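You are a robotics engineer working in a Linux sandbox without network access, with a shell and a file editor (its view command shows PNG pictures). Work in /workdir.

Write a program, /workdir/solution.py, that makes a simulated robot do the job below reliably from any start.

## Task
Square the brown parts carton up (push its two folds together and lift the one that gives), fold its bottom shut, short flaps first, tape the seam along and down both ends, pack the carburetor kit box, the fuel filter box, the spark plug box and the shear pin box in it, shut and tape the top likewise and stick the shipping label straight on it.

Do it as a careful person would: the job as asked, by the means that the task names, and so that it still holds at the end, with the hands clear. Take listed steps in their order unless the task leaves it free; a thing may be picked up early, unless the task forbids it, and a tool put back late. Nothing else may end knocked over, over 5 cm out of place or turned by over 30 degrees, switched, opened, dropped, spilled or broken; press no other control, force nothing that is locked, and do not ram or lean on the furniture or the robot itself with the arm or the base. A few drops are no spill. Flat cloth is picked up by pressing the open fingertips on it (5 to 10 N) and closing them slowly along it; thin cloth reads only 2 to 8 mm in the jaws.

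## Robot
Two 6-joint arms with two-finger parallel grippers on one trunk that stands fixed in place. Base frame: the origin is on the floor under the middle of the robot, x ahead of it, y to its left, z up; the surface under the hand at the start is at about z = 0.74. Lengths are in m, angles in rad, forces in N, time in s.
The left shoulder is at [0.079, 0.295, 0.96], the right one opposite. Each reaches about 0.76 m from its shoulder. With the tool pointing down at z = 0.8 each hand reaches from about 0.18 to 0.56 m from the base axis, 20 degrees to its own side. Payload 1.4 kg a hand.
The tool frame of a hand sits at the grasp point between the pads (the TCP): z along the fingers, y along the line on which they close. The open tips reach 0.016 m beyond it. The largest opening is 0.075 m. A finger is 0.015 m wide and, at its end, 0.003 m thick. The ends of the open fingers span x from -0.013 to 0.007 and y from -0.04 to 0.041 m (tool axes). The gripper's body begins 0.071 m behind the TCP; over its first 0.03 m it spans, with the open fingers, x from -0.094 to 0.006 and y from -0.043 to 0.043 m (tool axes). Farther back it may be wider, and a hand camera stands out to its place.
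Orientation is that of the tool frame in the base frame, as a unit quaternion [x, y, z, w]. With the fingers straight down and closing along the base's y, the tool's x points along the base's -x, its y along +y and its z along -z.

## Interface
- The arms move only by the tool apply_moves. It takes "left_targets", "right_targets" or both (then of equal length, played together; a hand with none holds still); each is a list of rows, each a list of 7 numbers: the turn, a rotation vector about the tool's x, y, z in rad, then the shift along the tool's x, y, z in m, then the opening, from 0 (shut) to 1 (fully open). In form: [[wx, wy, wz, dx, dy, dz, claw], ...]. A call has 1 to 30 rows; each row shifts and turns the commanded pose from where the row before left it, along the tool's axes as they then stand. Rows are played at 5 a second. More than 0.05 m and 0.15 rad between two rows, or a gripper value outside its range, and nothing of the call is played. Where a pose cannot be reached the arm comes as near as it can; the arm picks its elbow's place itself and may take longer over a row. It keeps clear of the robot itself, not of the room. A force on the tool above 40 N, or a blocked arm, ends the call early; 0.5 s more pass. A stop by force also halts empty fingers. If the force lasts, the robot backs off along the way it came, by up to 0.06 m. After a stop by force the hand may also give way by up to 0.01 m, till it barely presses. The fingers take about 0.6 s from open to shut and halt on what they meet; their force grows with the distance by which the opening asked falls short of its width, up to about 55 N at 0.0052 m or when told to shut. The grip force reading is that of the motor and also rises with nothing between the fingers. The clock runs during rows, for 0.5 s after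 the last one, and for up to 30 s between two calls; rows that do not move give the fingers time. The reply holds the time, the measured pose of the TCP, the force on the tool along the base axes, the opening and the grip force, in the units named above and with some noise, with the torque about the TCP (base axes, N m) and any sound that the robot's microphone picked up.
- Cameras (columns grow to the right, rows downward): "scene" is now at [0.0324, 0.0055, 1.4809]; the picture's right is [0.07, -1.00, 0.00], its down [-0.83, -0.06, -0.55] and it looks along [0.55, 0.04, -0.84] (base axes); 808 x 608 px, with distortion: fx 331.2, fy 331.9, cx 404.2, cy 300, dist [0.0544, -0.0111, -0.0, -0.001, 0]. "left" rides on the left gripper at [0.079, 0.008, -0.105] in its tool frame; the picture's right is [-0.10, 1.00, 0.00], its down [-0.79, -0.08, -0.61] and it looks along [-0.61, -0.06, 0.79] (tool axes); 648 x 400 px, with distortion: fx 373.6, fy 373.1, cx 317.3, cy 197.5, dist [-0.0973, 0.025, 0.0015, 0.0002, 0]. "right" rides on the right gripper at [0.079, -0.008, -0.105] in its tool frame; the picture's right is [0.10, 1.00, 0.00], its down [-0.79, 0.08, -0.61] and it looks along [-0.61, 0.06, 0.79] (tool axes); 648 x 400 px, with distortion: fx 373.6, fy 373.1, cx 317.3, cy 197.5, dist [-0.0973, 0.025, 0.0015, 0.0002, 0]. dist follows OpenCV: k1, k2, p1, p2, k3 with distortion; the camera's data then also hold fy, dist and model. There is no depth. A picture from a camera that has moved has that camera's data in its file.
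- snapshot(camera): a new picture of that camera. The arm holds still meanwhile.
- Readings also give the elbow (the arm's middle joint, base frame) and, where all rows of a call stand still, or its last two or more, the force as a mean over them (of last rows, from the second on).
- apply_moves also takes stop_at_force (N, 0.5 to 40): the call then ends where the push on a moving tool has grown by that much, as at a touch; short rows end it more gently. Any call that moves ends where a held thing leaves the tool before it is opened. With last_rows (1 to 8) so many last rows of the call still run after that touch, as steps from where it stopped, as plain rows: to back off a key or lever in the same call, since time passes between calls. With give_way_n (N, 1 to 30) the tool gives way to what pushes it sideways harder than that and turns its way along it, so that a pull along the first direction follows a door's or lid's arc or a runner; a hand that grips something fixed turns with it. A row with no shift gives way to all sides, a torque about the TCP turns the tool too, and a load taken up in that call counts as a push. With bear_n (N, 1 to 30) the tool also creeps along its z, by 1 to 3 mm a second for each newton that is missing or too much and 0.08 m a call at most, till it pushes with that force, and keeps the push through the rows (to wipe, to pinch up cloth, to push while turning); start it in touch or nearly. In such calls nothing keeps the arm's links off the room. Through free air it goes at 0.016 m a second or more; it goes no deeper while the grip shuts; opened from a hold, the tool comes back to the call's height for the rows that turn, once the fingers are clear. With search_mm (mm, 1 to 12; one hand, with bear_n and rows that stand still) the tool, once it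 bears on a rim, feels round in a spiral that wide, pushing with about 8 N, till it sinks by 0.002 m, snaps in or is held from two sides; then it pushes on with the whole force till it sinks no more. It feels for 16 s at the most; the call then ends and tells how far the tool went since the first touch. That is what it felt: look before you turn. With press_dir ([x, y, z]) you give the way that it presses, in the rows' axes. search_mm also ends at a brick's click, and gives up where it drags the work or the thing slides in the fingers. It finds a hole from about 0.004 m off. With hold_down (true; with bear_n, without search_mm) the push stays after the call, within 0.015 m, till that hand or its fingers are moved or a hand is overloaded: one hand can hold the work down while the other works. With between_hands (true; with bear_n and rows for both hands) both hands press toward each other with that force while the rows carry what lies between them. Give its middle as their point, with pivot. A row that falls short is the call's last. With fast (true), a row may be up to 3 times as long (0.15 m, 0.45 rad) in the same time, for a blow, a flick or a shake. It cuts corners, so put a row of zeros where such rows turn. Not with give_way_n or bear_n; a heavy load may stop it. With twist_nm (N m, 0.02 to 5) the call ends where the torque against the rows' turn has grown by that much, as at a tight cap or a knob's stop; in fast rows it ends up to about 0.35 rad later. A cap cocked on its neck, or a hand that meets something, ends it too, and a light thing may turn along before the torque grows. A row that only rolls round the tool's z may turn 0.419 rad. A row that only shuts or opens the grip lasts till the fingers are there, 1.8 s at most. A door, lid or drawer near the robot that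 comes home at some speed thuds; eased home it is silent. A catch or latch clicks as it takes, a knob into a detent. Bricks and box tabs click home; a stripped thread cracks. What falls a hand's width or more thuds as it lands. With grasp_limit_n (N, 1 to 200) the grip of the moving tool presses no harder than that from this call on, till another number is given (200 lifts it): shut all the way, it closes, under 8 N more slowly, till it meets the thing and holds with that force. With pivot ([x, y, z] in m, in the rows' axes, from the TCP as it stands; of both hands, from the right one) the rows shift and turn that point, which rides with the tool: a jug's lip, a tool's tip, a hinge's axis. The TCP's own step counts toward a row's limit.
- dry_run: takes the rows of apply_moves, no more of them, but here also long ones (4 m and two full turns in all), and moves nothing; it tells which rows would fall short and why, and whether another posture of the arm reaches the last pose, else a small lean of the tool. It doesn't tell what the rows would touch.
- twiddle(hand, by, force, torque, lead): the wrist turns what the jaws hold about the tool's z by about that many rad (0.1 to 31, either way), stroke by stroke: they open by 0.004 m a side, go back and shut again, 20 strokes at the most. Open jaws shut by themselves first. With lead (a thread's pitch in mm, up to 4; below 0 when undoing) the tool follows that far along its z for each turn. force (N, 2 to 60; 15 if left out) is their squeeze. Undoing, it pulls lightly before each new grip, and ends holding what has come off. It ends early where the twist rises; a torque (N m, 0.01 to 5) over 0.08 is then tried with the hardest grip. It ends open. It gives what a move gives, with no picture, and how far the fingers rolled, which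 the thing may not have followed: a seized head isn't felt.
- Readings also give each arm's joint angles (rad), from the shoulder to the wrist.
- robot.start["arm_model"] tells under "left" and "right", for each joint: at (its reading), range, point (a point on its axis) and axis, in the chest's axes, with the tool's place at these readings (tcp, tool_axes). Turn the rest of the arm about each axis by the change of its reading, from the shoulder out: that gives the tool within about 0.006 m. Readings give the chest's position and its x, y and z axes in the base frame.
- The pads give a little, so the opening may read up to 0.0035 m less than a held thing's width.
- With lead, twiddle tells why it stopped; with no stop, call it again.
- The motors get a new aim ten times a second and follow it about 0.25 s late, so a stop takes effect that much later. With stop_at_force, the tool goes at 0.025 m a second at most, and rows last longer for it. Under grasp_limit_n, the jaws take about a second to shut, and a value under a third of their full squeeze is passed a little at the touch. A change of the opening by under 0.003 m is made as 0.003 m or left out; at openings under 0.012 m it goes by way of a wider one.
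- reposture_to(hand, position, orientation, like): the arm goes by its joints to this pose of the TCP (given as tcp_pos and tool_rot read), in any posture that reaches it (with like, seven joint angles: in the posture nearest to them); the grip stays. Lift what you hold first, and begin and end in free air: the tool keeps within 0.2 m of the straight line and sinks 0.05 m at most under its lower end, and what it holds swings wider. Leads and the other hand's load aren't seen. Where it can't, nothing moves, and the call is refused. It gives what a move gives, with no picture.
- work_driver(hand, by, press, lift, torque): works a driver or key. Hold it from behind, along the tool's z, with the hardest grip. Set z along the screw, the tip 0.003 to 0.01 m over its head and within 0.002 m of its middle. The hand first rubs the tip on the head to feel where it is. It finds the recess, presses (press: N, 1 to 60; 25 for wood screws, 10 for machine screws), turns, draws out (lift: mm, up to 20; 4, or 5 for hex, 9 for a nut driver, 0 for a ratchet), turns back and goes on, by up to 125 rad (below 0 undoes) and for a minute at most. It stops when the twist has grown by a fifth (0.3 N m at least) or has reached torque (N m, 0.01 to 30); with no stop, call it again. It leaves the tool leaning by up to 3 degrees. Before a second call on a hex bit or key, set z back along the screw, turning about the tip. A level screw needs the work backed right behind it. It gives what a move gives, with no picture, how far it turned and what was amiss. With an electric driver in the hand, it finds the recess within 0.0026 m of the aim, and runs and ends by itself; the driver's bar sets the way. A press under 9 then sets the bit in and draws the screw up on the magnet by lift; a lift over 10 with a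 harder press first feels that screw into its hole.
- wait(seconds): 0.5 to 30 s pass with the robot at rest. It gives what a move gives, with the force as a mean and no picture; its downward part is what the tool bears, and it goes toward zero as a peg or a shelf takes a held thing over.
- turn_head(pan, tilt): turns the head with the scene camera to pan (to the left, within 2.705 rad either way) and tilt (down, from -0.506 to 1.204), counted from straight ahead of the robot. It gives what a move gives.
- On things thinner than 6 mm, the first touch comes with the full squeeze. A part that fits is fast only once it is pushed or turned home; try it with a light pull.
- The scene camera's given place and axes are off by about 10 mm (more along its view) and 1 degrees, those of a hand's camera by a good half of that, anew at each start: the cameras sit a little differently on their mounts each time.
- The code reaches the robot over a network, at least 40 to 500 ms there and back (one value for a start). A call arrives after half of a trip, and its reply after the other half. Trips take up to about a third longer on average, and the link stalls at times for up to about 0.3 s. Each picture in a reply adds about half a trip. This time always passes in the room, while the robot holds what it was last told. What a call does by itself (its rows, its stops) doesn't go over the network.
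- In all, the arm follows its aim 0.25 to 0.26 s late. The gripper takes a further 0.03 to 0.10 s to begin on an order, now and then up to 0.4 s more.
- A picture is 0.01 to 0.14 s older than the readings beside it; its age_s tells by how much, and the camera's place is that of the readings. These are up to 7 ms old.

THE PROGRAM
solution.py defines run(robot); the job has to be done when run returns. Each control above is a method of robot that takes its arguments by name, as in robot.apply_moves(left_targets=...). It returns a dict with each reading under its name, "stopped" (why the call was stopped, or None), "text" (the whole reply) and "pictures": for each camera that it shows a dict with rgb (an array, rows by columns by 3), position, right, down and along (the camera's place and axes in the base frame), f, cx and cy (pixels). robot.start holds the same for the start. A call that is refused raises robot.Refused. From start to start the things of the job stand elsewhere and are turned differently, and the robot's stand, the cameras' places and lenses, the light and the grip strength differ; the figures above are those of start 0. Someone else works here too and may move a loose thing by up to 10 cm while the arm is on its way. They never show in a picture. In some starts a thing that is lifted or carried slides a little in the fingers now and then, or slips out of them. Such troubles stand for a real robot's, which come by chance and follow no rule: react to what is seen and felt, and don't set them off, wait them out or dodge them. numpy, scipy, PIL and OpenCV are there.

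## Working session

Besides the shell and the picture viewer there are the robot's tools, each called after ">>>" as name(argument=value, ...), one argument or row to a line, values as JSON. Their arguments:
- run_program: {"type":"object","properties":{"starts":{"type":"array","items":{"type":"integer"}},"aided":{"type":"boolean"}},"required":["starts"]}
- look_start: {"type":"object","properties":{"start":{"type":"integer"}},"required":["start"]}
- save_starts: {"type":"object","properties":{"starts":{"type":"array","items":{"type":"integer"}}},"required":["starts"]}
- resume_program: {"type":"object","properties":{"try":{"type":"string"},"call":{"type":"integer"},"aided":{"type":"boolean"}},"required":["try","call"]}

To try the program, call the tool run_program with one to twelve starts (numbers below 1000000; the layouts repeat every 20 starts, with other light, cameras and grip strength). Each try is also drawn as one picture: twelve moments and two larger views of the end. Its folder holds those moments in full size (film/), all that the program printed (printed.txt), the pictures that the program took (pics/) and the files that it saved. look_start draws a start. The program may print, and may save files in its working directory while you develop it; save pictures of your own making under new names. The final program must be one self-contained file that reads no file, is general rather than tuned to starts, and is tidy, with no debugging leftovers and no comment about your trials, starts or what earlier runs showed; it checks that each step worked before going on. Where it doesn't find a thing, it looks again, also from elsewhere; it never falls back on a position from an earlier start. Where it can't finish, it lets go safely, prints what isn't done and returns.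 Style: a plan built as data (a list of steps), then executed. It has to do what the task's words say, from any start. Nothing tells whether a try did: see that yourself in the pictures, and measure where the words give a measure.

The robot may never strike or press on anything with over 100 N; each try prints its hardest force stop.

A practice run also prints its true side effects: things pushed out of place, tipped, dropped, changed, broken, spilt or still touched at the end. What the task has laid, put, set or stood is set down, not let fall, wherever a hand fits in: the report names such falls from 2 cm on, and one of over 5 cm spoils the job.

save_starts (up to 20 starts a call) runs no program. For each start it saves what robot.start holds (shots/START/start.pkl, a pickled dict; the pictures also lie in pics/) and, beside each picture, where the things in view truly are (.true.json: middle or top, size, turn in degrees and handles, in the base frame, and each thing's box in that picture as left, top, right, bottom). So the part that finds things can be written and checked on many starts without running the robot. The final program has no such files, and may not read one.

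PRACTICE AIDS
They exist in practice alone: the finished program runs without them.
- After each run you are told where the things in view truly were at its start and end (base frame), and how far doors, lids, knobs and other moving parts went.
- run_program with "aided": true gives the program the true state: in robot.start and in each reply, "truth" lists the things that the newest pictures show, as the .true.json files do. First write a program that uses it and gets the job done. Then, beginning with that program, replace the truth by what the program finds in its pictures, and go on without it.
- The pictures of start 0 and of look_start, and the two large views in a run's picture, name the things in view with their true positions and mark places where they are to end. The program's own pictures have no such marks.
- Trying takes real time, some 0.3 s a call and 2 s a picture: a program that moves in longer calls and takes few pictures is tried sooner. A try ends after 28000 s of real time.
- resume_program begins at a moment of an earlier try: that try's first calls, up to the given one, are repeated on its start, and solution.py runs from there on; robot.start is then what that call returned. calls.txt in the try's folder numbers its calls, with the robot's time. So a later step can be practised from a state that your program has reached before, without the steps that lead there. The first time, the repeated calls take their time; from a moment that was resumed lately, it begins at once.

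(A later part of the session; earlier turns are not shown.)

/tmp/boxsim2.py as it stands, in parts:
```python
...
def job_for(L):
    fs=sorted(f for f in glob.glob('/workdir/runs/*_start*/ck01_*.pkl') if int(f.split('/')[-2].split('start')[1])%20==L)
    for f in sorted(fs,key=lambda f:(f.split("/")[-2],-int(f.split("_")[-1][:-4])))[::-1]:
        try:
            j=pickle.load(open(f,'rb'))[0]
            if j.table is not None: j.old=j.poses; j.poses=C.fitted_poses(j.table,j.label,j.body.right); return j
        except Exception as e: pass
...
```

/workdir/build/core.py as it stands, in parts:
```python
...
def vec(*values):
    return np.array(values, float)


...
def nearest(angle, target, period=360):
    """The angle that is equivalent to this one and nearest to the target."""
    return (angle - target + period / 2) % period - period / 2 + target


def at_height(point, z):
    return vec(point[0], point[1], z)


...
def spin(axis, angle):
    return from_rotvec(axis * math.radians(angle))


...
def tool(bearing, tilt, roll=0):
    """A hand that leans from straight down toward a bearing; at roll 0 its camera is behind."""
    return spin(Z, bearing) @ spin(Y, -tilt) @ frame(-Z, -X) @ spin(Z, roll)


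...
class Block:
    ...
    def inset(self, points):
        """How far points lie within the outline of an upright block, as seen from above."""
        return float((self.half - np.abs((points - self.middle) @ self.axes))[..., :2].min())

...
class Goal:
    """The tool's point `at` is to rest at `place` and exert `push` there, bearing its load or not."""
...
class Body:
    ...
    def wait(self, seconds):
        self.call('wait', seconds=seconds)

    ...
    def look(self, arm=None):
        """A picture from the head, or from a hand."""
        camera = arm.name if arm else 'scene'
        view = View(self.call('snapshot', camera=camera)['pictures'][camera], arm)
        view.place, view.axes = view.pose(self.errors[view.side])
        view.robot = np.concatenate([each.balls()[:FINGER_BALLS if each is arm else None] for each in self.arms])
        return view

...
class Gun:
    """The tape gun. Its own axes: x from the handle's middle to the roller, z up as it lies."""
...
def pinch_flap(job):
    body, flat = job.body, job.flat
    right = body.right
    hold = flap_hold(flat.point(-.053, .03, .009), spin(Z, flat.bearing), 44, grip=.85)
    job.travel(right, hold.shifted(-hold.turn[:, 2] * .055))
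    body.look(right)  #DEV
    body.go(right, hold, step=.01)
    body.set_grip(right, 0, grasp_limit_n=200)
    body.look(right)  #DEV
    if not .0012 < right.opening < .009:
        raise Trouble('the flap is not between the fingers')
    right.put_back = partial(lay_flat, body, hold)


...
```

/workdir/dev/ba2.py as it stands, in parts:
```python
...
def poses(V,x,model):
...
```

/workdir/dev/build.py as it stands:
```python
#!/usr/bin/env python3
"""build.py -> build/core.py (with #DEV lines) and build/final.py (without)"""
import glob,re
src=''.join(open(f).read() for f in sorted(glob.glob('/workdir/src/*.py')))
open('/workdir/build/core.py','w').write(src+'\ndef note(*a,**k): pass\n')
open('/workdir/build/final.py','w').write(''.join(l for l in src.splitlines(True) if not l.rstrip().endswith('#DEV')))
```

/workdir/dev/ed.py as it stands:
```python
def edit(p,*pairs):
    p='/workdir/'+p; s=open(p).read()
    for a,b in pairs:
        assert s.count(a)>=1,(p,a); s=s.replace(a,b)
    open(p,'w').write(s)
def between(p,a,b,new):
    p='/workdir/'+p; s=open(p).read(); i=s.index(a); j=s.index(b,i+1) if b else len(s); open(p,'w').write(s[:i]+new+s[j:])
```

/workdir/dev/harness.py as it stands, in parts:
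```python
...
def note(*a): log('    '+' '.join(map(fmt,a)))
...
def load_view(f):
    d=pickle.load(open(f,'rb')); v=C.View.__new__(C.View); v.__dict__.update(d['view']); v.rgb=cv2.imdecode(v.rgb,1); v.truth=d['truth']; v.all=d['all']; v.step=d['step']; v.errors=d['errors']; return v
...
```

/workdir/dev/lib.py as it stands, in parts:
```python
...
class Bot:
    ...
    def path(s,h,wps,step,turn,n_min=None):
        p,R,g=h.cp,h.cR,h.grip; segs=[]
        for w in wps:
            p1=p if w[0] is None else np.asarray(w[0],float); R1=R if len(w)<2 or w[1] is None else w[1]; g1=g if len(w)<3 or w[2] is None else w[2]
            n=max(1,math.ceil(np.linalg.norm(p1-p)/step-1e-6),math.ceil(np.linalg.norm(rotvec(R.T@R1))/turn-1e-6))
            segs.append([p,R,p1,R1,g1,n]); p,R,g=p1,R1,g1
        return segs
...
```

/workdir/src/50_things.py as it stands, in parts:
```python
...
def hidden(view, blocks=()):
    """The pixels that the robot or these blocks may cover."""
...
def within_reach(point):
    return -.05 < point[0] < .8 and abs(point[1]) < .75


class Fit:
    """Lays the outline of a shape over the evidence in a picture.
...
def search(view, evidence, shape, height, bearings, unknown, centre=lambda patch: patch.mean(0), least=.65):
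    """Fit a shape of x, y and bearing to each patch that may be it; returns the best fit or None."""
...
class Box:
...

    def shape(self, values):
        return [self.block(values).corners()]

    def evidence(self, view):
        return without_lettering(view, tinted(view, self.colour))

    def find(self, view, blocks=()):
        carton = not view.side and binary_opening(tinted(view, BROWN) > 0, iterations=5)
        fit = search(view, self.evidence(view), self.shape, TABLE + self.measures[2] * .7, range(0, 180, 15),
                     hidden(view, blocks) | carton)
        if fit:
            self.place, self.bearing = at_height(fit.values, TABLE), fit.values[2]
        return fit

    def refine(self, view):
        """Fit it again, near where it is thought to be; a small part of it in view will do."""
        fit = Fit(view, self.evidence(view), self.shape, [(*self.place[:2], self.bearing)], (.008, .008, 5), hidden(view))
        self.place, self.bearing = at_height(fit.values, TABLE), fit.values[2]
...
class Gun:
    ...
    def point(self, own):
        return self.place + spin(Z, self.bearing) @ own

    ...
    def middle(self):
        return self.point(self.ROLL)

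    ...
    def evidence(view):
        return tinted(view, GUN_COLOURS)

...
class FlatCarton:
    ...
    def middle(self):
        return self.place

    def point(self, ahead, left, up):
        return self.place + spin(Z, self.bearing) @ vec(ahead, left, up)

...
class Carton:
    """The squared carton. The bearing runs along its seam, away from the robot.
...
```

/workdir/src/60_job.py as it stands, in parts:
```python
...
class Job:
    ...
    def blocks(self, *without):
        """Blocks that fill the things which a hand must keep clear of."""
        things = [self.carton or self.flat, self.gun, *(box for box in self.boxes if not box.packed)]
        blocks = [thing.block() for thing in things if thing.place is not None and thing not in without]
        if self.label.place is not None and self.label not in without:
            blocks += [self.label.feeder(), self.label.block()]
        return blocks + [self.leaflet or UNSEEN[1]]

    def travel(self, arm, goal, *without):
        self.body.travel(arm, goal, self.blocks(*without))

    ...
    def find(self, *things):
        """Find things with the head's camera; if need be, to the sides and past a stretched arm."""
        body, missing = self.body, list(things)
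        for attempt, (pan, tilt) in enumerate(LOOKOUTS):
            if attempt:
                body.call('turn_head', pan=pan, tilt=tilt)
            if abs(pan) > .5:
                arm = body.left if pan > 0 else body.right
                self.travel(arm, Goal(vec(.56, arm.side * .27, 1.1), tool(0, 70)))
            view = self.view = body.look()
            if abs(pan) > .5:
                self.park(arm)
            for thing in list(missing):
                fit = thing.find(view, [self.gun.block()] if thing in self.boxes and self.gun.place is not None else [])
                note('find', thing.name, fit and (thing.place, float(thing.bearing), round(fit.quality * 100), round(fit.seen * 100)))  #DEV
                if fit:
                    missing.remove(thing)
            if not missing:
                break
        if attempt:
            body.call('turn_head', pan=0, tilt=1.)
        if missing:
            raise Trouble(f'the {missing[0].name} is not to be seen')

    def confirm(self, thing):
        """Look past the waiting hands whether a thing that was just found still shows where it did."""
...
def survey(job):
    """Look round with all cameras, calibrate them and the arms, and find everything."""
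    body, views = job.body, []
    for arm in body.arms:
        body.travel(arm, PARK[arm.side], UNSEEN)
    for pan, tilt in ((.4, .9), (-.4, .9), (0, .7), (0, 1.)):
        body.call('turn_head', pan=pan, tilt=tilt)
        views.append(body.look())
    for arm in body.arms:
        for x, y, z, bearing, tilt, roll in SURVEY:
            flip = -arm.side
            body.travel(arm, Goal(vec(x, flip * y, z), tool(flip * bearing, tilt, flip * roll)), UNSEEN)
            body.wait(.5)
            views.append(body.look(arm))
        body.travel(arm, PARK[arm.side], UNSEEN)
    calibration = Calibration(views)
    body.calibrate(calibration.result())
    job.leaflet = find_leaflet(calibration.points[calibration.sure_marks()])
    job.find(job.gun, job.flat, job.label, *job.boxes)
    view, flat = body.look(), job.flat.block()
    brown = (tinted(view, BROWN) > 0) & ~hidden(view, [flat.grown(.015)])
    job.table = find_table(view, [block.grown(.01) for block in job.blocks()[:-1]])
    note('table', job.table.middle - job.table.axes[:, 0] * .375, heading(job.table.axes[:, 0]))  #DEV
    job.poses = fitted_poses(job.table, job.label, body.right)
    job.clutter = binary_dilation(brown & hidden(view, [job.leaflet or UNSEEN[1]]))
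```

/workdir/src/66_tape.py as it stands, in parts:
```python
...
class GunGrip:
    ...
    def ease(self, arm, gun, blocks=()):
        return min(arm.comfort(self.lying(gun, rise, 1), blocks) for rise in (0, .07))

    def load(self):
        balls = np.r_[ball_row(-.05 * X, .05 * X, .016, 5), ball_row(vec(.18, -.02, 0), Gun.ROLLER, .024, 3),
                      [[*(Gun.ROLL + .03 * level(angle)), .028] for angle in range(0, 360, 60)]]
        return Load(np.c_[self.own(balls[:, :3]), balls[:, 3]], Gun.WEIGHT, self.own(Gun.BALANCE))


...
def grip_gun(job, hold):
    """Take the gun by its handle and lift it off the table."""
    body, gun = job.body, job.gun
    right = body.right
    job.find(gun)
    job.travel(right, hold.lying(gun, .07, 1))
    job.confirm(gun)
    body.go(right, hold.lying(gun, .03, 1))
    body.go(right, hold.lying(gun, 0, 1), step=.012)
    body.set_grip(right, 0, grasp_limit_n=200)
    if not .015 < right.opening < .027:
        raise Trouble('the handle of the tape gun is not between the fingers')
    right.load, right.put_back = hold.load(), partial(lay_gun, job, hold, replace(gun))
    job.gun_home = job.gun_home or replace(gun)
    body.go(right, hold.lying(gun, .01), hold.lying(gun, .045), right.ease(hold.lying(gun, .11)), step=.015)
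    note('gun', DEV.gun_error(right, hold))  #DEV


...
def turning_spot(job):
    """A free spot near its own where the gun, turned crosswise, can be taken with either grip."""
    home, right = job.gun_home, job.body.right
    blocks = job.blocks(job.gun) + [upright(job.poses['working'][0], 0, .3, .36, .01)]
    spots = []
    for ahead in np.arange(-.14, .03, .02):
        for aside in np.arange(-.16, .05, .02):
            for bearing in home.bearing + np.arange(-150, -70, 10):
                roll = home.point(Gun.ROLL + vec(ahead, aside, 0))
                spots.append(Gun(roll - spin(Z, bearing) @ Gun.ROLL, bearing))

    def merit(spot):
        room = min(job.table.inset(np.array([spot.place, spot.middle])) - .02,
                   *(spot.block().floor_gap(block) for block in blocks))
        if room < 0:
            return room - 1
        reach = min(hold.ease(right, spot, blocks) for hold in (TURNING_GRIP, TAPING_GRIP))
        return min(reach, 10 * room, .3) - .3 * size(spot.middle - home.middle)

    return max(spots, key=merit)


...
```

```bash
cd /workdir; dev/py <<'E'
from ed import *
edit('src/50_things.py',
("""    def find(self, view, blocks=()):
        def shape(values):
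            return [at_height(values, self.HEIGHT) + (solid - self.ROLL) @ spin(Z, values[2]).T for solid in self.SOLIDS]

        fit = search(view, self.evidence(view), shape, self.HEIGHT, range(0, 360, 4), hidden(view, blocks), thickest, .7)
        if fit:
            self.bearing = nearest(fit.values[2], -50)
            self.place = at_height(fit.values, self.HEIGHT) - spin(Z, self.bearing) @ self.ROLL
        return fit
""","""    def shape(self, values):
        \"\"\"Its solids, given the x and y of its roll and its bearing.\"\"\"
        return [at_height(values, self.HEIGHT) + (solid - self.ROLL) @ spin(Z, values[2]).T for solid in self.SOLIDS]

    def adopt(self, fit):
        self.bearing = nearest(fit.values[2], -50)
        self.place = at_height(fit.values, self.HEIGHT) - spin(Z, self.bearing) @ self.ROLL
        return fit

    def find(self, view, blocks=()):
        fit = search(view, self.evidence(view), self.shape, self.HEIGHT, range(0, 360, 4), hidden(view, blocks), thickest, .7)
        return fit and self.adopt(fit)

    def refine(self, view):
        starts = [vec(*self.middle[:2] + shift, self.bearing) for shift in product((0, -.02, .02), repeat=2)]
        return self.adopt(Fit(view, self.evidence(view), self.shape, starts, (.008, .008, 4), hidden(view)))
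"""),
("return -.05 < point[0] < .8 and abs(point[1]) < .75","return -.15 < point[0] < .8 and abs(point[1]) < .8"))
edit('src/60_job.py',("self.travel(arm, Goal(vec(.56, arm.side * .27, 1.1), tool(0, 70)))","self.travel(arm, Goal(vec(.46, arm.side * .05, 1.15), tool(-arm.side * 32, 70)))"),
("if need be, to the sides and past a stretched arm.","if need be, to the sides with the arm swung inward."))
edit('src/66_tape.py',
("for bearing in home.bearing + np.arange(-150, -70, 10):","for bearing in home.bearing + np.r_[-150:-70:10, 0:40:10]:"),
("""    job.confirm(gun)
""","""    body.wait(.5)
    seen = replace(gun)
    fit = seen.refine(body.look(right))
    note('gun seen', (seen.place - gun.place) @ spin(Z, gun.bearing), float(seen.bearing - gun.bearing), round(fit.cover * 100), round(fit.spill * 100), round(fit.seen * 100))  #DEV
"""),
("""    right.load, right.put_back = hold.load(), partial(lay_gun""","""    body.look(right)  #DEV
    right.load, right.put_back = hold.load(), partial(lay_gun"""))
E
python3 dev/build.py; cat > /tmp/g7.py <<'E'
import sys,time; sys.path[:0]=['/workdir/dev']
import harness as H, boxsim, numpy as np
C=H.C
for L in eval(sys.argv[1]):
    j=boxsim.job_for(L); j.gun_home=C.replace(j.gun); j.carton=C.Carton(*j.poses['working'],np.array([90.,90,50,50]),0); t=time.time()
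    s=C.turning_spot(j); r=j.body.right; bl=j.blocks(j.gun)
    print(L,'home',j.gun.place[:2].round(2),round(j.gun.bearing),'spot',s.place[:2].round(2),round(s.bearing-j.gun.bearing),'ease',[round(h.ease(r,s,bl),2) for h in (C.TURNING_GRIP,C.TAPING_GRIP)],'home',[round(h.ease(r,j.gun,bl),2) for h in (C.TURNING_GRIP,C.TAPING_GRIP)],f'{time.time()-t:.0f}s',flush=True)
E
python3 /tmp/g7.py "range(10)" > /tmp/a.txt & python3 /tmp/g7.py "range(10,20)" > /tmp/b.txt; wait; cat /tmp/a.txt /tmp/b.txt
```

```text
0 home [ 0.28 -0.38] -6 spot [ 0.41 -0.32] -100 ease [0.4, 0.7] home [0.33, -0.83] 3s
1 home [ 0.39 -0.46] 1 spot [ 0.47 -0.33] -90 ease [0.47, 0.44] home [0.62, -0.59] 3s
2 home [ 0.34 -0.42] -2 spot [ 0.44 -0.32] -90 ease [0.54, 0.53] home [0.73, -0.68] 4s
3 home [ 0.26 -0.4 ] -4 spot [ 0.33 -0.27] -80 ease [0.58, 0.52] home [0.19, -0.65] 4s
4 home [ 0.33 -0.36] 1 spot [ 0.43 -0.31] -90 ease [0.58, 0.49] home [0.73, -0.82] 3s
5 home [ 0.35 -0.5 ] 3 spot [ 0.42 -0.35] -90 ease [0.5, 0.35] home [0.66, -0.38] 3s
6 home [-0.02 -0.53] -35 spot [-0.04 -0.56] 0 ease [0.63, 0.3] home [0.34, 0.2] 3s
7 home [ 0.45 -0.58] 2 spot [ 0.5  -0.43] -100 ease [0.42, 0.39] home [0.17, -0.4] 4s
8 home [ 0.34 -0.44] 1 spot [ 0.42 -0.33] -90 ease [0.47, 0.43] home [0.73, -0.56] 3s
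9 home [ 0.31 -0.53] -6 spot [ 0.42 -0.39] -90 ease [0.59, 0.39] home [0.69, -0.4] 4s
10 home [ 0.23 -0.42] -6 spot [ 0.34 -0.32] -90 ease [0.61, 0.58] home [0.16, -0.54] 3s
11 home [ 0.29 -0.38] 3 spot [ 0.26 -0.48] 30 ease [0.65, 0.3] home [0.34, -0.66] 3s
12 home [ 0.26 -0.54] 7 spot [ 0.23 -0.6 ] 10 ease [0.71, 0.32] home [0.58, -0.03] 3s
13 home [ 0.3  -0.39] 2 spot [ 0.38 -0.32] -90 ease [0.62, 0.44] home [0.44, -0.64] 3s
14 home [ 0.25 -0.46] 4 spot [ 0.34 -0.32] -90 ease [0.58, 0.42] home [0.14, -0.28] 4s
15 home [ 0.34 -0.43] -21 spot [ 0.4  -0.33] -80 ease [0.5, 0.59] home [0.72, -1.0] 4s
16 home [ 0.24 -0.46] 2 spot [ 0.32 -0.33] -90 ease [0.51, 0.41] home [0.3, -0.27] 3s
17 home [ 0.29 -0.41] -21 spot [ 0.41 -0.37] -80 ease [0.54, 0.37] home [0.39, -1.0] 4s
18 home [ 0.35 -0.33] -23 spot [ 0.44 -0.32] -80 ease [0.44, 0.66] home [0.76, -0.77] 3s
19 home [ 0.28 -0.45] 3 spot [ 0.29 -0.52] 30 ease [0.75, 0.33] home [0.3, -0.39] 4s
```

```bash
cd /workdir; dev/py <<'E'
from ed import *
edit('src/66_tape.py',("for bearing in home.bearing + np.r_[-150:-70:10, 0:40:10]:","for bearing in home.bearing + np.arange(-150, -70, 10):"))
E
python3 dev/build.py; cat > solution.py <<'E'
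import sys; sys.path.insert(0,'/workdir/dev'); import harness as H
C=H.C
def run(robot):
    S=C.Step
    H.run(robot, plan=[S('look round',C.survey),S('turn gun',C.turn_gun),S('take gun',C.grip_gun,(C.TAPING_GRIP,)),S('put gun',C.put_gun),S('return gun',C.return_gun)], strict=True)
E
```

```text
(no output)
```

>>> run_program(
  starts=[66,67,68,54],
  aided=true,
)

```text
start 66: the program ran to its end; ended at 166 s after 103 calls; force stops 0; side effects: parcel gun is still touched; picture: runs/107_start66/film.png
truly, at the start (base frame, m): carburetor kit box middle [0.629, 0.15, 0.757], turned 6.0 degrees; brown parts carton inside top [0.249, -0.147, 0.818], turned -104.0 degrees; fuel filter box middle [0.513, 0.075, 0.761], turned -151.0 degrees; spark plug box middle [0.345, 0.072, 0.753], turned -134.0 degrees; shear pin box middle [0.519, 0.231, 0.755], turned -135.0 degrees; shipping label middle [0.223, -0.471, 0.815], turned -147.0 degrees; brown parts carton back top flap middle [0.348, -0.326, 0.751], turned to 0.0 degrees (shut 90.0, open 0.0); brown parts carton back wall middle [0.259, -0.304, 0.751], turned to 178.0 degrees (shut 90.0, open 0.0); brown parts carton front top flap middle [0.384, -0.181, 0.742], turned to 0.0 degrees (shut 90.0, open 0.0); brown parts carton left top flap middle [0.387, -0.151, 0.748], turned to 0.0 degrees (shut 90.0, open 0.0); brown parts carton left wall middle [0.302, -0.129, 0.748], turned to 2.0 degrees (shut 90.0, open 0.0); brown parts carton back bottom flap middle [0.17, -0.282, 0.751], turned to 0.0 degrees (shut 90.0, open 0.0); brown parts carton front bottom flap middle [0.207, -0.137, 0.742], turned to 0.0 degrees (shut 90.0, open 0.0); brown parts carton left bottom flap middle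 [0.218, -0.108, 0.748], turned to 0.0 degrees (shut 90.0, open 0.0); label feeder middle [0.238, -0.493, 0.777], turned -147.0 degrees; carton leaflet middle [0.614, -0.409, 0.873], turned -137.0 degrees
truly, at the end (base frame, m): shipping label middle [0.223, -0.471, 0.815], turned -147.0 degrees; red tape gun middle [0.068, -0.56, 0.874], turned -37.0 degrees; label feeder middle [0.238, -0.493, 0.777], turned -147.0 degrees; brown parts carton right wall middle [0.252, -0.334, 0.744], turned to 2.0 degrees (shut 90.0, open 0.0); brown parts carton back wall middle [0.259, -0.304, 0.751], turned to 178.0 degrees (shut 90.0, open 0.0); brown parts carton back top flap middle [0.348, -0.326, 0.751], turned to 0.0 degrees (shut 90.0, open 0.0)
truly, parts that move: brown parts carton back top flap turns from 90 (shut) to 0 (open) degrees: 0 at the start, 0 to 0 on the way, 0 at the end; brown parts carton back wall turns from 90 (shut) to 0 (open) degrees: 178 at the start, 178 to 178 on the way, 178 at the end; brown parts carton front top flap turns from 90 (shut) to 0 (open) degrees: 0 at the start, 0 to 0 on the way, 0 at the end; brown parts carton left top flap turns from 90 (shut) to 0 (open) degrees: 0 at the start, 0 to 0 on the way, 0 at the end; brown parts carton left wall turns from 90 (shut) to 0 (open) degrees: 2 at the start, 2 to 2 on the way, 2 at the end; brown parts carton back bottom flap turns from 90 (shut) to 0 (open) degrees: 0 at the start, 0 to 0 on the way, 0 at the end; brown parts carton front bottom flap turns from 90 (shut) to 0 (open) degrees: 0 at the start, 0 to 0 on the way, 0 at the end; brown parts carton left bottom flap turns from 90 (shut) to 0 (open) degrees: 0 at the start, 0 to 0 on the way, 0 at the end

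start 67: the program ran to its end; ended at 205 s after 116 calls; force stops 0; side effects: none; picture: runs/107_start67/film.png
truly, at the start (base frame, m): brown parts carton middle [0.458, -0.125, 0.742], turned -104.0 degrees; carburetor kit box middle [0.542, 0.147, 0.757], turned -168.0 degrees; brown parts carton inside top [0.413, -0.114, 0.818], turned -104.0 degrees; fuel filter box middle [0.665, -0.044, 0.761], turned -176.0 degrees; spark plug box middle [0.385, 0.133, 0.753], turned -159.0 degrees; shear pin box middle [0.52, 0.288, 0.755], turned 14.0 degrees; shipping label middle [0.706, -0.412, 0.815], turned -69.0 degrees; brown parts carton back bottom flap middle [0.334, -0.248, 0.751], turned to 0.0 degrees (shut 90.0, open 0.0); brown parts carton front bottom flap middle [0.37, -0.103, 0.742], turned to 0.0 degrees (shut 90.0, open 0.0); brown parts carton left bottom flap middle [0.381, -0.075, 0.748], turned to 0.0 degrees (shut 90.0, open 0.0); brown parts carton back wall middle [0.422, -0.27, 0.751], turned to 178.0 degrees (shut 90.0, open 0.0); brown parts carton left wall middle [0.466, -0.096, 0.748], turned to 2.0 degrees (shut 90.0, open 0.0); brown parts carton back top flap middle [0.511, -0.293, 0.751], turned to 0.0 degrees (shut 90.0, open 0.0); brown parts carton front top flap middle [0.547, -0.147, 0.742], turned to 0.0 degrees (shut 90.0, open 0.0); brown parts carton left top flap middle [0.551, -0.117, 0.748], turned to 0.0 degrees (shut 90.0, open 0.0)
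truly, at the end (base frame, m): brown parts carton middle [0.458, -0.125, 0.742], turned -104.0 degrees; fuel filter box middle [0.665, -0.044, 0.761], turned -176.0 degrees; shipping label middle [0.706, -0.412, 0.815], turned -69.0 degrees; brown parts carton right wall middle [0.415, -0.3, 0.744], turned to 2.0 degrees (shut 90.0, open 0.0); brown parts carton back wall middle [0.422, -0.27, 0.751], turned to 178.0 degrees (shut 90.0, open 0.0); red tape gun middle [0.545, -0.563, 0.769], turned 2.0 degrees; brown parts carton right top flap middle [0.5, -0.321, 0.744], turned to -0.0 degrees (shut 90.0, open 0.0); brown parts carton back top flap middle [0.511, -0.293, 0.751], turned to 0.0 degrees (shut 90.0, open 0.0)
truly, parts that move: brown parts carton back bottom flap turns from 90 (shut) to 0 (open) degrees: 0 at the start, 0 to 0 on the way, 0 at the end; brown parts carton front bottom flap turns from 90 (shut) to 0 (open) degrees: 0 at the start, 0 to 0 on the way, 0 at the end; brown parts carton left bottom flap turns from 90 (shut) to 0 (open) degrees: 0 at the start, 0 to 0 on the way, 0 at the end; brown parts carton back wall turns from 90 (shut) to 0 (open) degrees: 178 at the start, 178 to 178 on the way, 178 at the end; brown parts carton left wall turns from 90 (shut) to 0 (open) degrees: 2 at the start, 2 to 2 on the way, 2 at the end; brown parts carton back top flap turns from 90 (shut) to 0 (open) degrees: 0 at the start, 0 to 0 on the way, 0 at the end; brown parts carton front top flap turns from 90 (shut) to 0 (open) degrees: 0 at the start, 0 to 0 on the way, 0 at the end; brown parts carton left top flap turns from 90 (shut) to 0 (open) degrees: 0 at the start, 0 to 0 on the way, 0 at the end

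start 68: the program ran to its end; ended at 232 s after 116 calls; force stops 0; side effects: none; picture: runs/107_start68/film.png
truly, at the start (base frame, m): brown parts carton middle [0.43, 0.015, 0.742], turned -90.0 degrees; carburetor kit box middle [0.516, 0.378, 0.757], turned -5.0 degrees; brown parts carton inside top [0.383, 0.015, 0.818], turned -90.0 degrees; fuel filter box middle [0.53, 0.284, 0.761], turned -42.0 degrees; spark plug box middle [0.313, 0.286, 0.753], turned 172.0 degrees; shear pin box middle [0.327, 0.404, 0.755], turned -26.0 degrees; shipping label middle [0.6, -0.305, 0.815], turned -90.0 degrees; brown parts carton back bottom flap middle [0.339, -0.135, 0.751], turned to 0.0 degrees (shut 90.0, open 0.0); brown parts carton front bottom flap middle [0.339, 0.015, 0.742], turned to 0.0 degrees (shut 90.0, open 0.0); brown parts carton left bottom flap middle [0.343, 0.045, 0.748], turned to 0.0 degrees (shut 90.0, open 0.0); brown parts carton back wall middle [0.43, -0.135, 0.751], turned to 178.0 degrees (shut 90.0, open 0.0); brown parts carton left wall middle [0.43, 0.045, 0.748], turned to 2.0 degrees (shut 90.0, open 0.0); brown parts carton back top flap middle [0.521, -0.135, 0.751], turned to 0.0 degrees (shut 90.0, open 0.0); brown parts carton front top flap middle [0.521, 0.015, 0.742], turned to 0.0 degrees (shut 90.0, open 0.0); brown parts carton left top flap middle [0.517, 0.045, 0.748], turned to 0.0 degrees (shut 90.0, open 0.0)
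truly, at the end (base frame, m): shipping label middle [0.6, -0.305, 0.815], turned -90.0 degrees; red tape gun middle [0.44, -0.425, 0.769], turned 3.0 degrees
truly, parts that move: brown parts carton back bottom flap turns from 90 (shut) to 0 (open) degrees: 0 at the start, 0 to 0 on the way, 0 at the end; brown parts carton front bottom flap turns from 90 (shut) to 0 (open) degrees: 0 at the start, 0 to 0 on the way, 0 at the end; brown parts carton left bottom flap turns from 90 (shut) to 0 (open) degrees: 0 at the start, 0 to 0 on the way, 0 at the end; brown parts carton back wall turns from 90 (shut) to 0 (open) degrees: 178 at the start, 178 to 178 on the way, 178 at the end; brown parts carton left wall turns from 90 (shut) to 0 (open) degrees: 2 at the start, 2 to 2 on the way, 2 at the end; brown parts carton back top flap turns from 90 (shut) to 0 (open) degrees: 0 at the start, 0 to 0 on the way, 0 at the end; brown parts carton front top flap turns from 90 (shut) to 0 (open) degrees: 0 at the start, 0 to 0 on the way, 0 at the end; brown parts carton left top flap turns from 90 (shut) to 0 (open) degrees: 0 at the start, 0 to 0 on the way, 0 at the end

start 54: the program ran to its end; ended at 215 s after 116 calls; force stops 0; side effects: none; picture: runs/107_start54/film.png
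truly, at the start (base frame, m): brown parts carton middle [0.248, 0.019, 0.742], turned -87.0 degrees; carburetor kit box middle [0.417, 0.276, 0.757], turned -2.0 degrees; brown parts carton inside top [0.201, 0.016, 0.818], turned -87.0 degrees; fuel filter box middle [0.386, 0.189, 0.761], turned 143.0 degrees; spark plug box middle [0.242, 0.265, 0.753], turned -20.0 degrees; shear pin box middle [0.244, 0.393, 0.755], turned -167.0 degrees; shipping label middle [0.518, -0.277, 0.815], turned -79.0 degrees; brown parts carton left wall middle [0.246, 0.049, 0.748], turned to 2.0 degrees (shut 90.0, open 0.0); brown parts carton front top flap middle [0.339, 0.024, 0.742], turned to 0.0 degrees (shut 90.0, open 0.0); brown parts carton back wall middle [0.257, -0.131, 0.751], turned to 178.0 degrees (shut 90.0, open 0.0); brown parts carton left top flap middle [0.333, 0.054, 0.748], turned to 0.0 degrees (shut 90.0, open 0.0); brown parts carton back top flap middle [0.348, -0.125, 0.751], turned to 0.0 degrees (shut 90.0, open 0.0); brown parts carton left bottom flap middle [0.159, 0.044, 0.748], turned to 0.0 degrees (shut 90.0, open 0.0); brown parts carton back bottom flap middle [0.166, -0.136, 0.751], turned to 0.0 degrees (shut 90.0, open 0.0); carton leaflet middle [0.656, 0.142, 0.873], turned -93.0 degrees; label feeder middle [0.543, -0.272, 0.777], turned -79.0 degrees
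truly, at the end (base frame, m): shipping label middle [0.518, -0.277, 0.815], turned -79.0 degrees; red tape gun middle [0.341, -0.43, 0.769], turned 3.0 degrees
truly, parts that move: brown parts carton left wall turns from 90 (shut) to 0 (open) degrees: 2 at the start, 2 to 2 on the way, 2 at the end; brown parts carton front top flap turns from 90 (shut) to 0 (open) degrees: 0 at the start, 0 to 0 on the way, 0 at the end; brown parts carton back wall turns from 90 (shut) to 0 (open) degrees: 178 at the start, 178 to 178 on the way, 178 at the end; brown parts carton left top flap turns from 90 (shut) to 0 (open) degrees: 0 at the start, 0 to 0 on the way, 0 at the end; brown parts carton back top flap turns from 90 (shut) to 0 (open) degrees: 0 at the start, 0 to 0 on the way, 0 at the end; brown parts carton left bottom flap turns from 90 (shut) to 0 (open) degrees: 0 at the start, 0 to 0 on the way, 0 at the end; brown parts carton back bottom flap turns from 90 (shut) to 0 (open) degrees: 0 at the start, 0 to 0 on the way, 0 at the end; brown parts carton front bottom flap turns from 90 (shut) to 0 (open) degrees: 0 at the start, 0 to 0 on the way, 0 at the end
```

```bash
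cd /workdir; for s in 66 67 68 54; do echo == $s; awk '/^== 1/{c++} c>=1' runs/107_start$s/log.txt | grep -E "gun |TROUBLE|GAP|@" | grep -v None| cut -c1-120; done; python3 dev/views.py 4 0.5 - $(ls runs/107_start66/v*_right.pkl | tail -2) $(ls runs/107_start66/v*_scene.pkl | tail -5 | head -2) $(ls runs/107_start68/v*_right.pkl | tail -6)
```

```text
== 66
== 1 turn gun (call 72, t 122)
    find tape gun ([-20,-531,769] -35.5 86 32)
    find tape gun ([-19,-531,769] -35.3 88 32)
    gun seen [-10,-19,0] -529m 93 14 89
    gun [-6,5,-2]
TROUBLE 1 Trouble('the right hand cannot reach there')
  @ command:351 < travel:647 < lay_gun:1825 < turn_gun:1864 < carry_out:2652
  @ trouble:119 < carry_out:2656 < run:146
== 67
== 1 turn gun (call 63, t 116)
    find tape gun ([449,-584,769] 1.7 86 100)
    find tape gun ([449,-584,769] 1.7 86 100)
    gun seen [-4,-8,0] 1.9 92 11 83
    gun [-2,-2,-3]
== 2 take gun (call 80, t 146)
    find tape gun ([489,-484,769] -107.9 82 100)
    gun seen [6,1,0] 975m 79 0 19
    gun [-3,3,-4]
== 3 put gun (call 90, t 160)
== 4 return gun (call 97, t 174)
    find tape gun ([490,-489,769] -107.4 81 100)
    gun seen [3,1,0] 2.0 48 8 88
    gun [-5,4,-8]
    find tape gun ([454,-575,769] 2.5 86 100)
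== 68
== 1 turn gun (call 63, t 131)
    find tape gun ([340,-442,769] 1.6 85 100)
    find tape gun ([340,-442,769] 1.6 85 100)
    gun seen [-1,-12,0] 2.8 93 6 85
    gun [4,0,-4]
== 2 take gun (call 80, t 164)
    find tape gun ([411,-330,769] -86.7 80 100)
    gun seen [6,2,0] 1.7 85 1 20
    gun [6,12,-1]
== 3 put gun (call 90, t 182)
== 4 return gun (call 97, t 197)
    find tape gun ([412,-329,769] -87.1 79 100)
    gun seen [3,7,0] 3.0 90 2 83
    gun [6,12,-6]
    find tape gun ([342,-428,769] 3.1 84 100)
== 54
== 1 turn gun (call 63, t 124)
    find tape gun ([250,-455,769] 3.4 87 100)
    find tape gun ([250,-455,769] 3.4 87 100)
    gun seen [0,-8,0] 1.0 92 13 88
    GAP r body6
    GAP r body6
    gun [-6,0,-4]
== 2 take gun (call 80, t 154)
    find tape gun ([339,-318,769] -86.7 82 100)
    gun seen [4,0,0] 1.5 83 0 21
    gun [-2,-1,-3]
== 3 put gun (call 90, t 169)
== 4 return gun (call 97, t 184)
    find tape gun ([341,-319,769] -85.8 81 100)
    gun seen [3,0,0] 1.6 90 11 88
    gun [-4,-3,-6]
    GAP r body4
    GAP r body4
    find tape gun ([253,-446,769] 4.4 87 100)
```

View /workdir/pics/a.png

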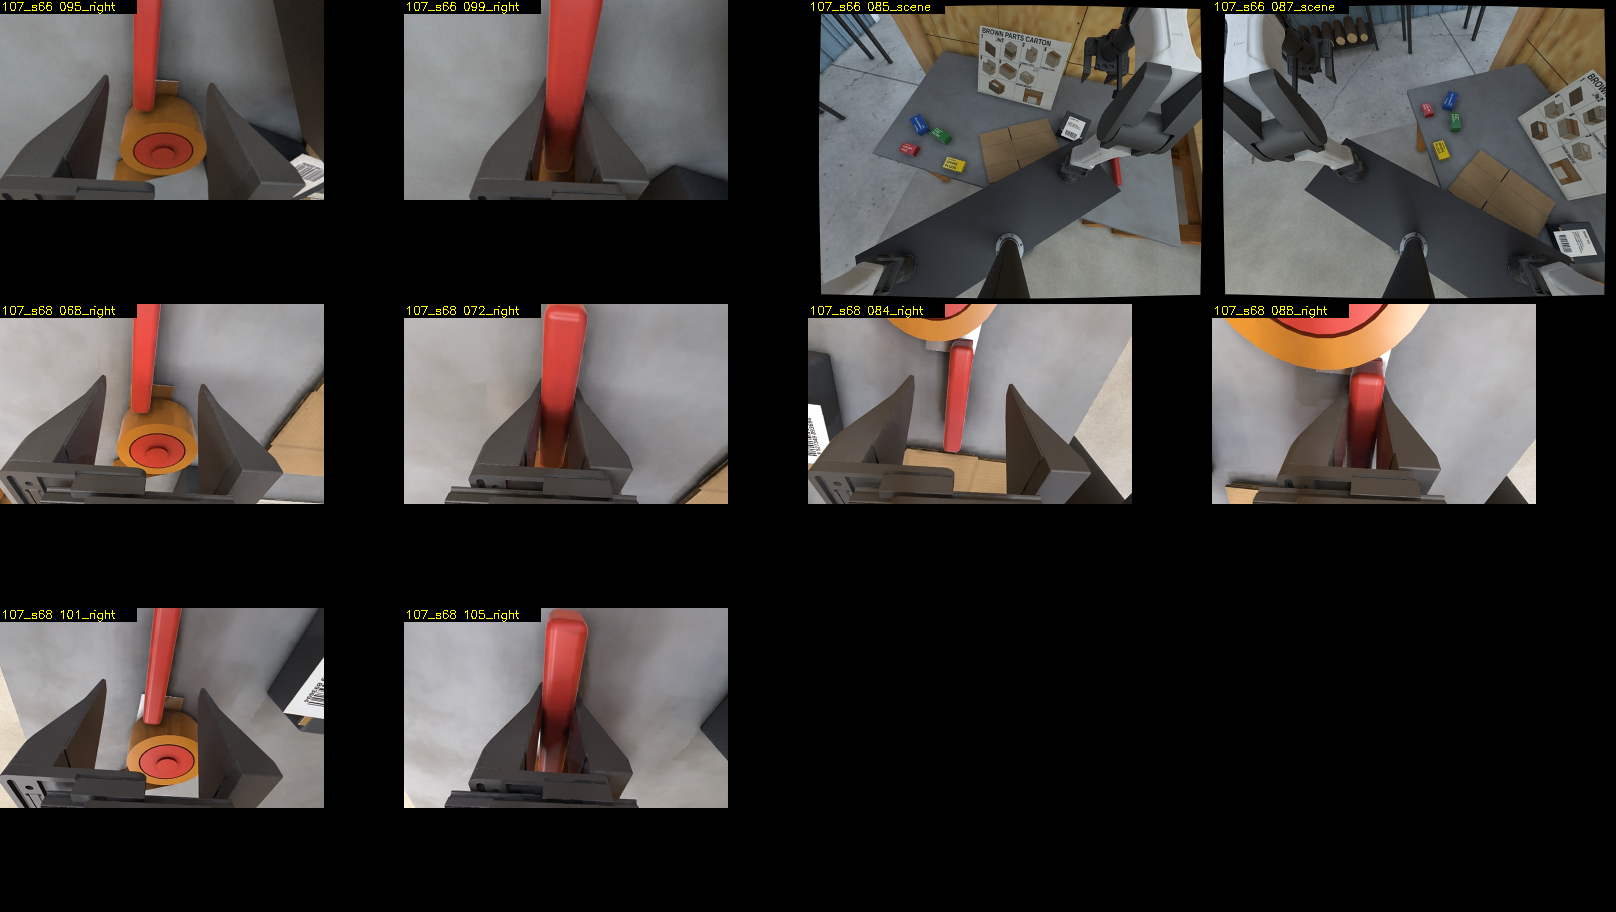

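```bash
cd /workdir; ls runs/107_start66/v0[6-9]*scene* | tr '\n' ' '; grep -E "table|^#(88|89|9[0-4]) " runs/107_start66/log.txt | cut -c1-100; dev/py <<'E'
import harness as H, numpy as np, pickle, glob, cv2
C=H.C
j=pickle.load(open(glob.glob('/workdir/runs/107_start66/ck01_*.pkl')[0],'rb'))[0]; j.gun_home=C.replace(j.gun)
s=C.turning_spot(j); print(s.place,s.bearing,j.table.middle,j.table.half,j.table.inset(np.array([[.137,-.656,.74]])), j.poses)
ims=[]
for f in ('107_start66/v090_scene','107_start66/v091_scene','107_start67/v101_right'):
    try: v=H.load_view(f'/workdir/runs/{f}.pkl')
    except Exception as e: print(e); continue
    im=v.rgb[...,::-1].copy(); h=C.hidden(v); im[h]=im[h]*.6+(0,80,0)
    e=C.Gun.evidence(v); ims+= [cv2.resize(im,(648,480)),cv2.resize(cv2.cvtColor(((e+1)*127).astype(np.uint8),8),(648,480))]
cv2.imwrite('/workdir/pics/a.png',np.vstack([np.hstack(ims[i:i+2]) for i in range(0,len(ims),2)]))
E
```

```text
runs/107_start66/v061_scene.pkl runs/107_start66/v063_scene.pkl runs/107_start66/v065_scene.pkl runs/107_start66/v068_scene.pkl runs/107_start66/v071_scene.pkl runs/107_start66/v073_scene.pkl runs/107_start66/v075_scene.pkl runs/107_start66/v077_scene.pkl runs/107_start66/v080_scene.pkl runs/107_start66/v083_scene.pkl runs/107_start66/v085_scene.pkl runs/107_start66/v087_scene.pkl runs/107_start66/v090_scene.pkl     table [568,370,740] -46.0
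#88 turn_head   | 
#89 R 458,-51,1147 e-2,-1,-2 o75   | lw2
#90 look scene | lw2
#91 R 263,-503,1031 e3,-3,1 o75   | 
#92 turn_head   | 
#93 R -18,-535,820 e1,-3,3 o75   | 
#94 wait   | 
[ 0.261 -0.548  0.769] -184.99828433989023 [0.828 0.101 0.74 ] [0.375 0.675 0.   ] -0.34805031003801523 {'working': (array([ 0.41, -0.04,  0.74]), np.float64(-26.0)), 'turning': (array([ 0.42, -0.02,  0.74]), np.float64(0.0)), 'labelling': (array([0.44, 0.01, 0.74]), np.float64(10.0))}
[Errno 2] No such file or directory: '/workdir/runs/107_start66/v091_scene.pkl'
```

View /workdir/pics/a.png

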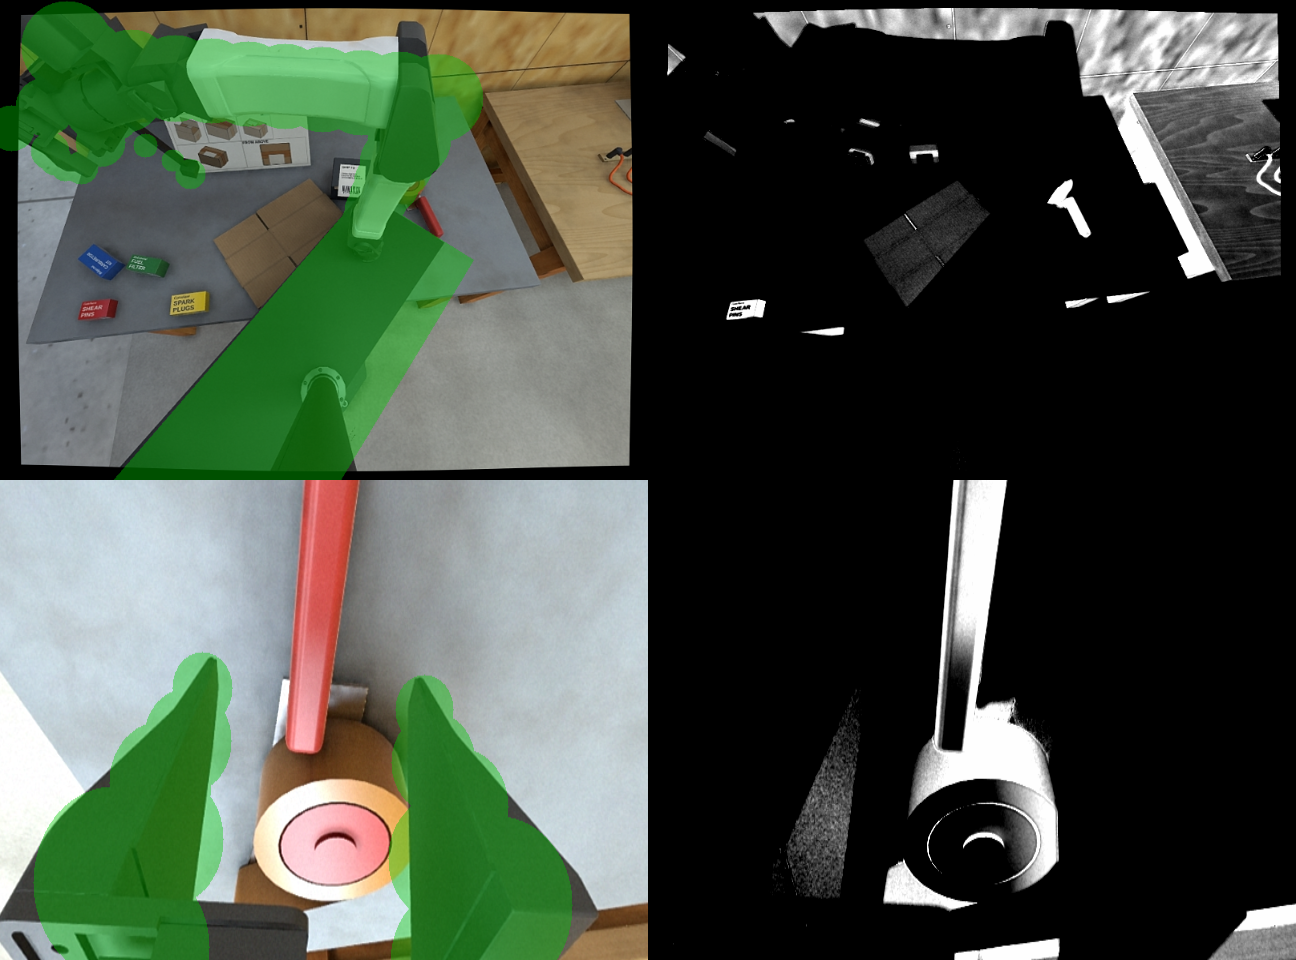

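```bash
cd /workdir; sed -n '/^def find_leaflet/,$p' src/50_things.py; sed -n '/^def find_table/,/^$/p' src/50_things.py | head -5; for f in runs/09[5-9]*/log.txt runs/10*/log.txt; do s=${f#*start}; s=${s%/*}; t=$(grep -m1 "^    table" $f); [ -n "$t" ] && echo "$((s%20)) $s $t"; done | sort -n | awk '{a[$1]=a[$1]" "$4$5} END{for(k in a) print k,a[k]}' | sort -n | sed 's/,740//g'
```

```text
def find_leaflet(marks):
    """The leaning board with the instructions, as the plane that holds the most marks."""
    marks = marks[(marks[:, 2] > TABLE + .02) & (marks[:, 2] < TABLE + .3) & (marks[:, 0] < .9)]
    best = []
    for bearing in range(-70, 71):
        axes = spin(Z, bearing) @ spin(Y, 27)
        depths = marks @ axes[:, 0]
        for depth in np.arange(.1, .5, .004) - TABLE * sin(27) + .25:
            on = np.abs(depths - depth) < .005
            if on.sum() > len(best):
                best, found = marks[on], (axes, depth)
    if len(best) < 20:
        return None
    axes, depth = found
    across = np.percentile(best @ axes[:, 1], (3, 97)).mean()
    middle = axes @ vec(depth, across, (TABLE + .133 - depth * axes[2, 0]) / axes[2, 2])
    return Block(middle, axes, vec(.004, .23, .155))


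def find_table(view, blocks):
    """Lay the outline of the table top over the edges of the grey that the head sees."""
    step, depth, width = .005, 150, 270
    _, saturation, brightness = cv2.split(balanced(view))
    grey = np.minimum((.25 - saturation) / .1, (.55 - np.abs(np.log(brightness))) / .2).clip(0, 1)
    layers = np.dstack([np.log(view.rgb + 10.), grey]).astype(np.float32)
    layers[hidden(view, blocks) | binary_dilation(view.rgb.max(2) == 0, iterations=3)] = np.nan
    cells = np.arange(-200, 200) * step

    def best(bearing):
        spots = vec(.55, -.05, TABLE) + cells[:, None, None] * level(bearing) + cells[:, None] * level(bearing + 90)
        pixels = view.pixels(spots).reshape(*spots.shape[:2], 2).astype(np.float32)
        above = cv2.remap(layers, pixels, None, cv2.INTER_LINEAR, borderValue=[np.nan] * 4)
        score = .6 * cv2.blur(np.nan_to_num(above[..., 3] - .5), (width, depth))
        for axis, half, side in ((0, depth // 2, (width, 1)), (1, width // 2, (1, depth))):
            contrast = np.minimum(np.linalg.norm(np.gradient(above[..., :3], axis=axis), axis=2) / .1, 1)
            for way in (-1, 1):
                edge = np.nan_to_num(contrast * np.roll(above[..., 3], 2 * way, axis))
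                score += np.roll(cv2.blur(edge, side), -way * half, axis)
        peak = np.unravel_index(score.argmax(), score.shape)
        return score[peak], upright(spots[peak], bearing, depth * step, width * step, 0)

    return max(map(best, np.arange(-60, 61, 1.)), key=lambda pair: pair[0])[1]


def boxes():
    return [Box('carburetor kit box', (.100, .054, .034), (200, 245, .3)),
            Box('fuel filter box', (.085, .042, .042), (90, 150, .24)),
            Box('spark plug box', (.088, .050, .026), (41, 66, .4)),
            Box('shear pin box', (.070, .045, .030), RED)]


def find_table(view, blocks):
    """Lay the outline of the table top over the edges of the grey that the head sees."""
    step, depth, width = .005, 150, 270
    _, saturation, brightness = cv2.split(balanced(view))
    grey = np.minimum((.25 - saturation) / .1, (.55 - np.abs(np.log(brightness))) / .2).clip(0, 1)
0  [180,-25]0m [190,-20]0m [180,-25]0m
1  [280,-70]0m [285,-70]0m [280,-80]0m
2  [186,-121]1.0 [190,-120]0m [190,-120]0m
3  [130,-25]0m [130,-25]0m [130,-20]0m
4  [225,-20]0m [230,-20]0m [230,-20]0m
5  [230,-110]0m [235,-115]0m [230,-115]0m
6  [108,-82]-45.0 [107,-88]-46.0 [568,370]-46.0
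7  [275,-165]0m [275,-175]0m [280,-165]0m [285,-165]0m
8  [225,-55]0m [230,-50]0m [230,-55]0m [225,-55]0m [225,-61]1.0
9  [190,-115]0m [189,-114]-1.0 [190,-115]0m [190,-115]0m
10  [130,-165]0m [130,-165]0m
11  [135,-120]0m [130,-115]0m [130,-115]0m
12  [135,-125]0m [131,-122]1.0
13  [189,-16]1.0 [201,1]-1.0 [189,-16]1.0
14  [130,-70]0m [130,-70]0m [125,-65]0m [130,-65]0m
15  [240,-39]-2.0 [240,-45]-1.0
16  [130,-68]-1.0
17  [139,-22]1.0 [134,-17]1.0
18  [228,34]1.0 [230,35]0m
19  [190,-115]0m
```

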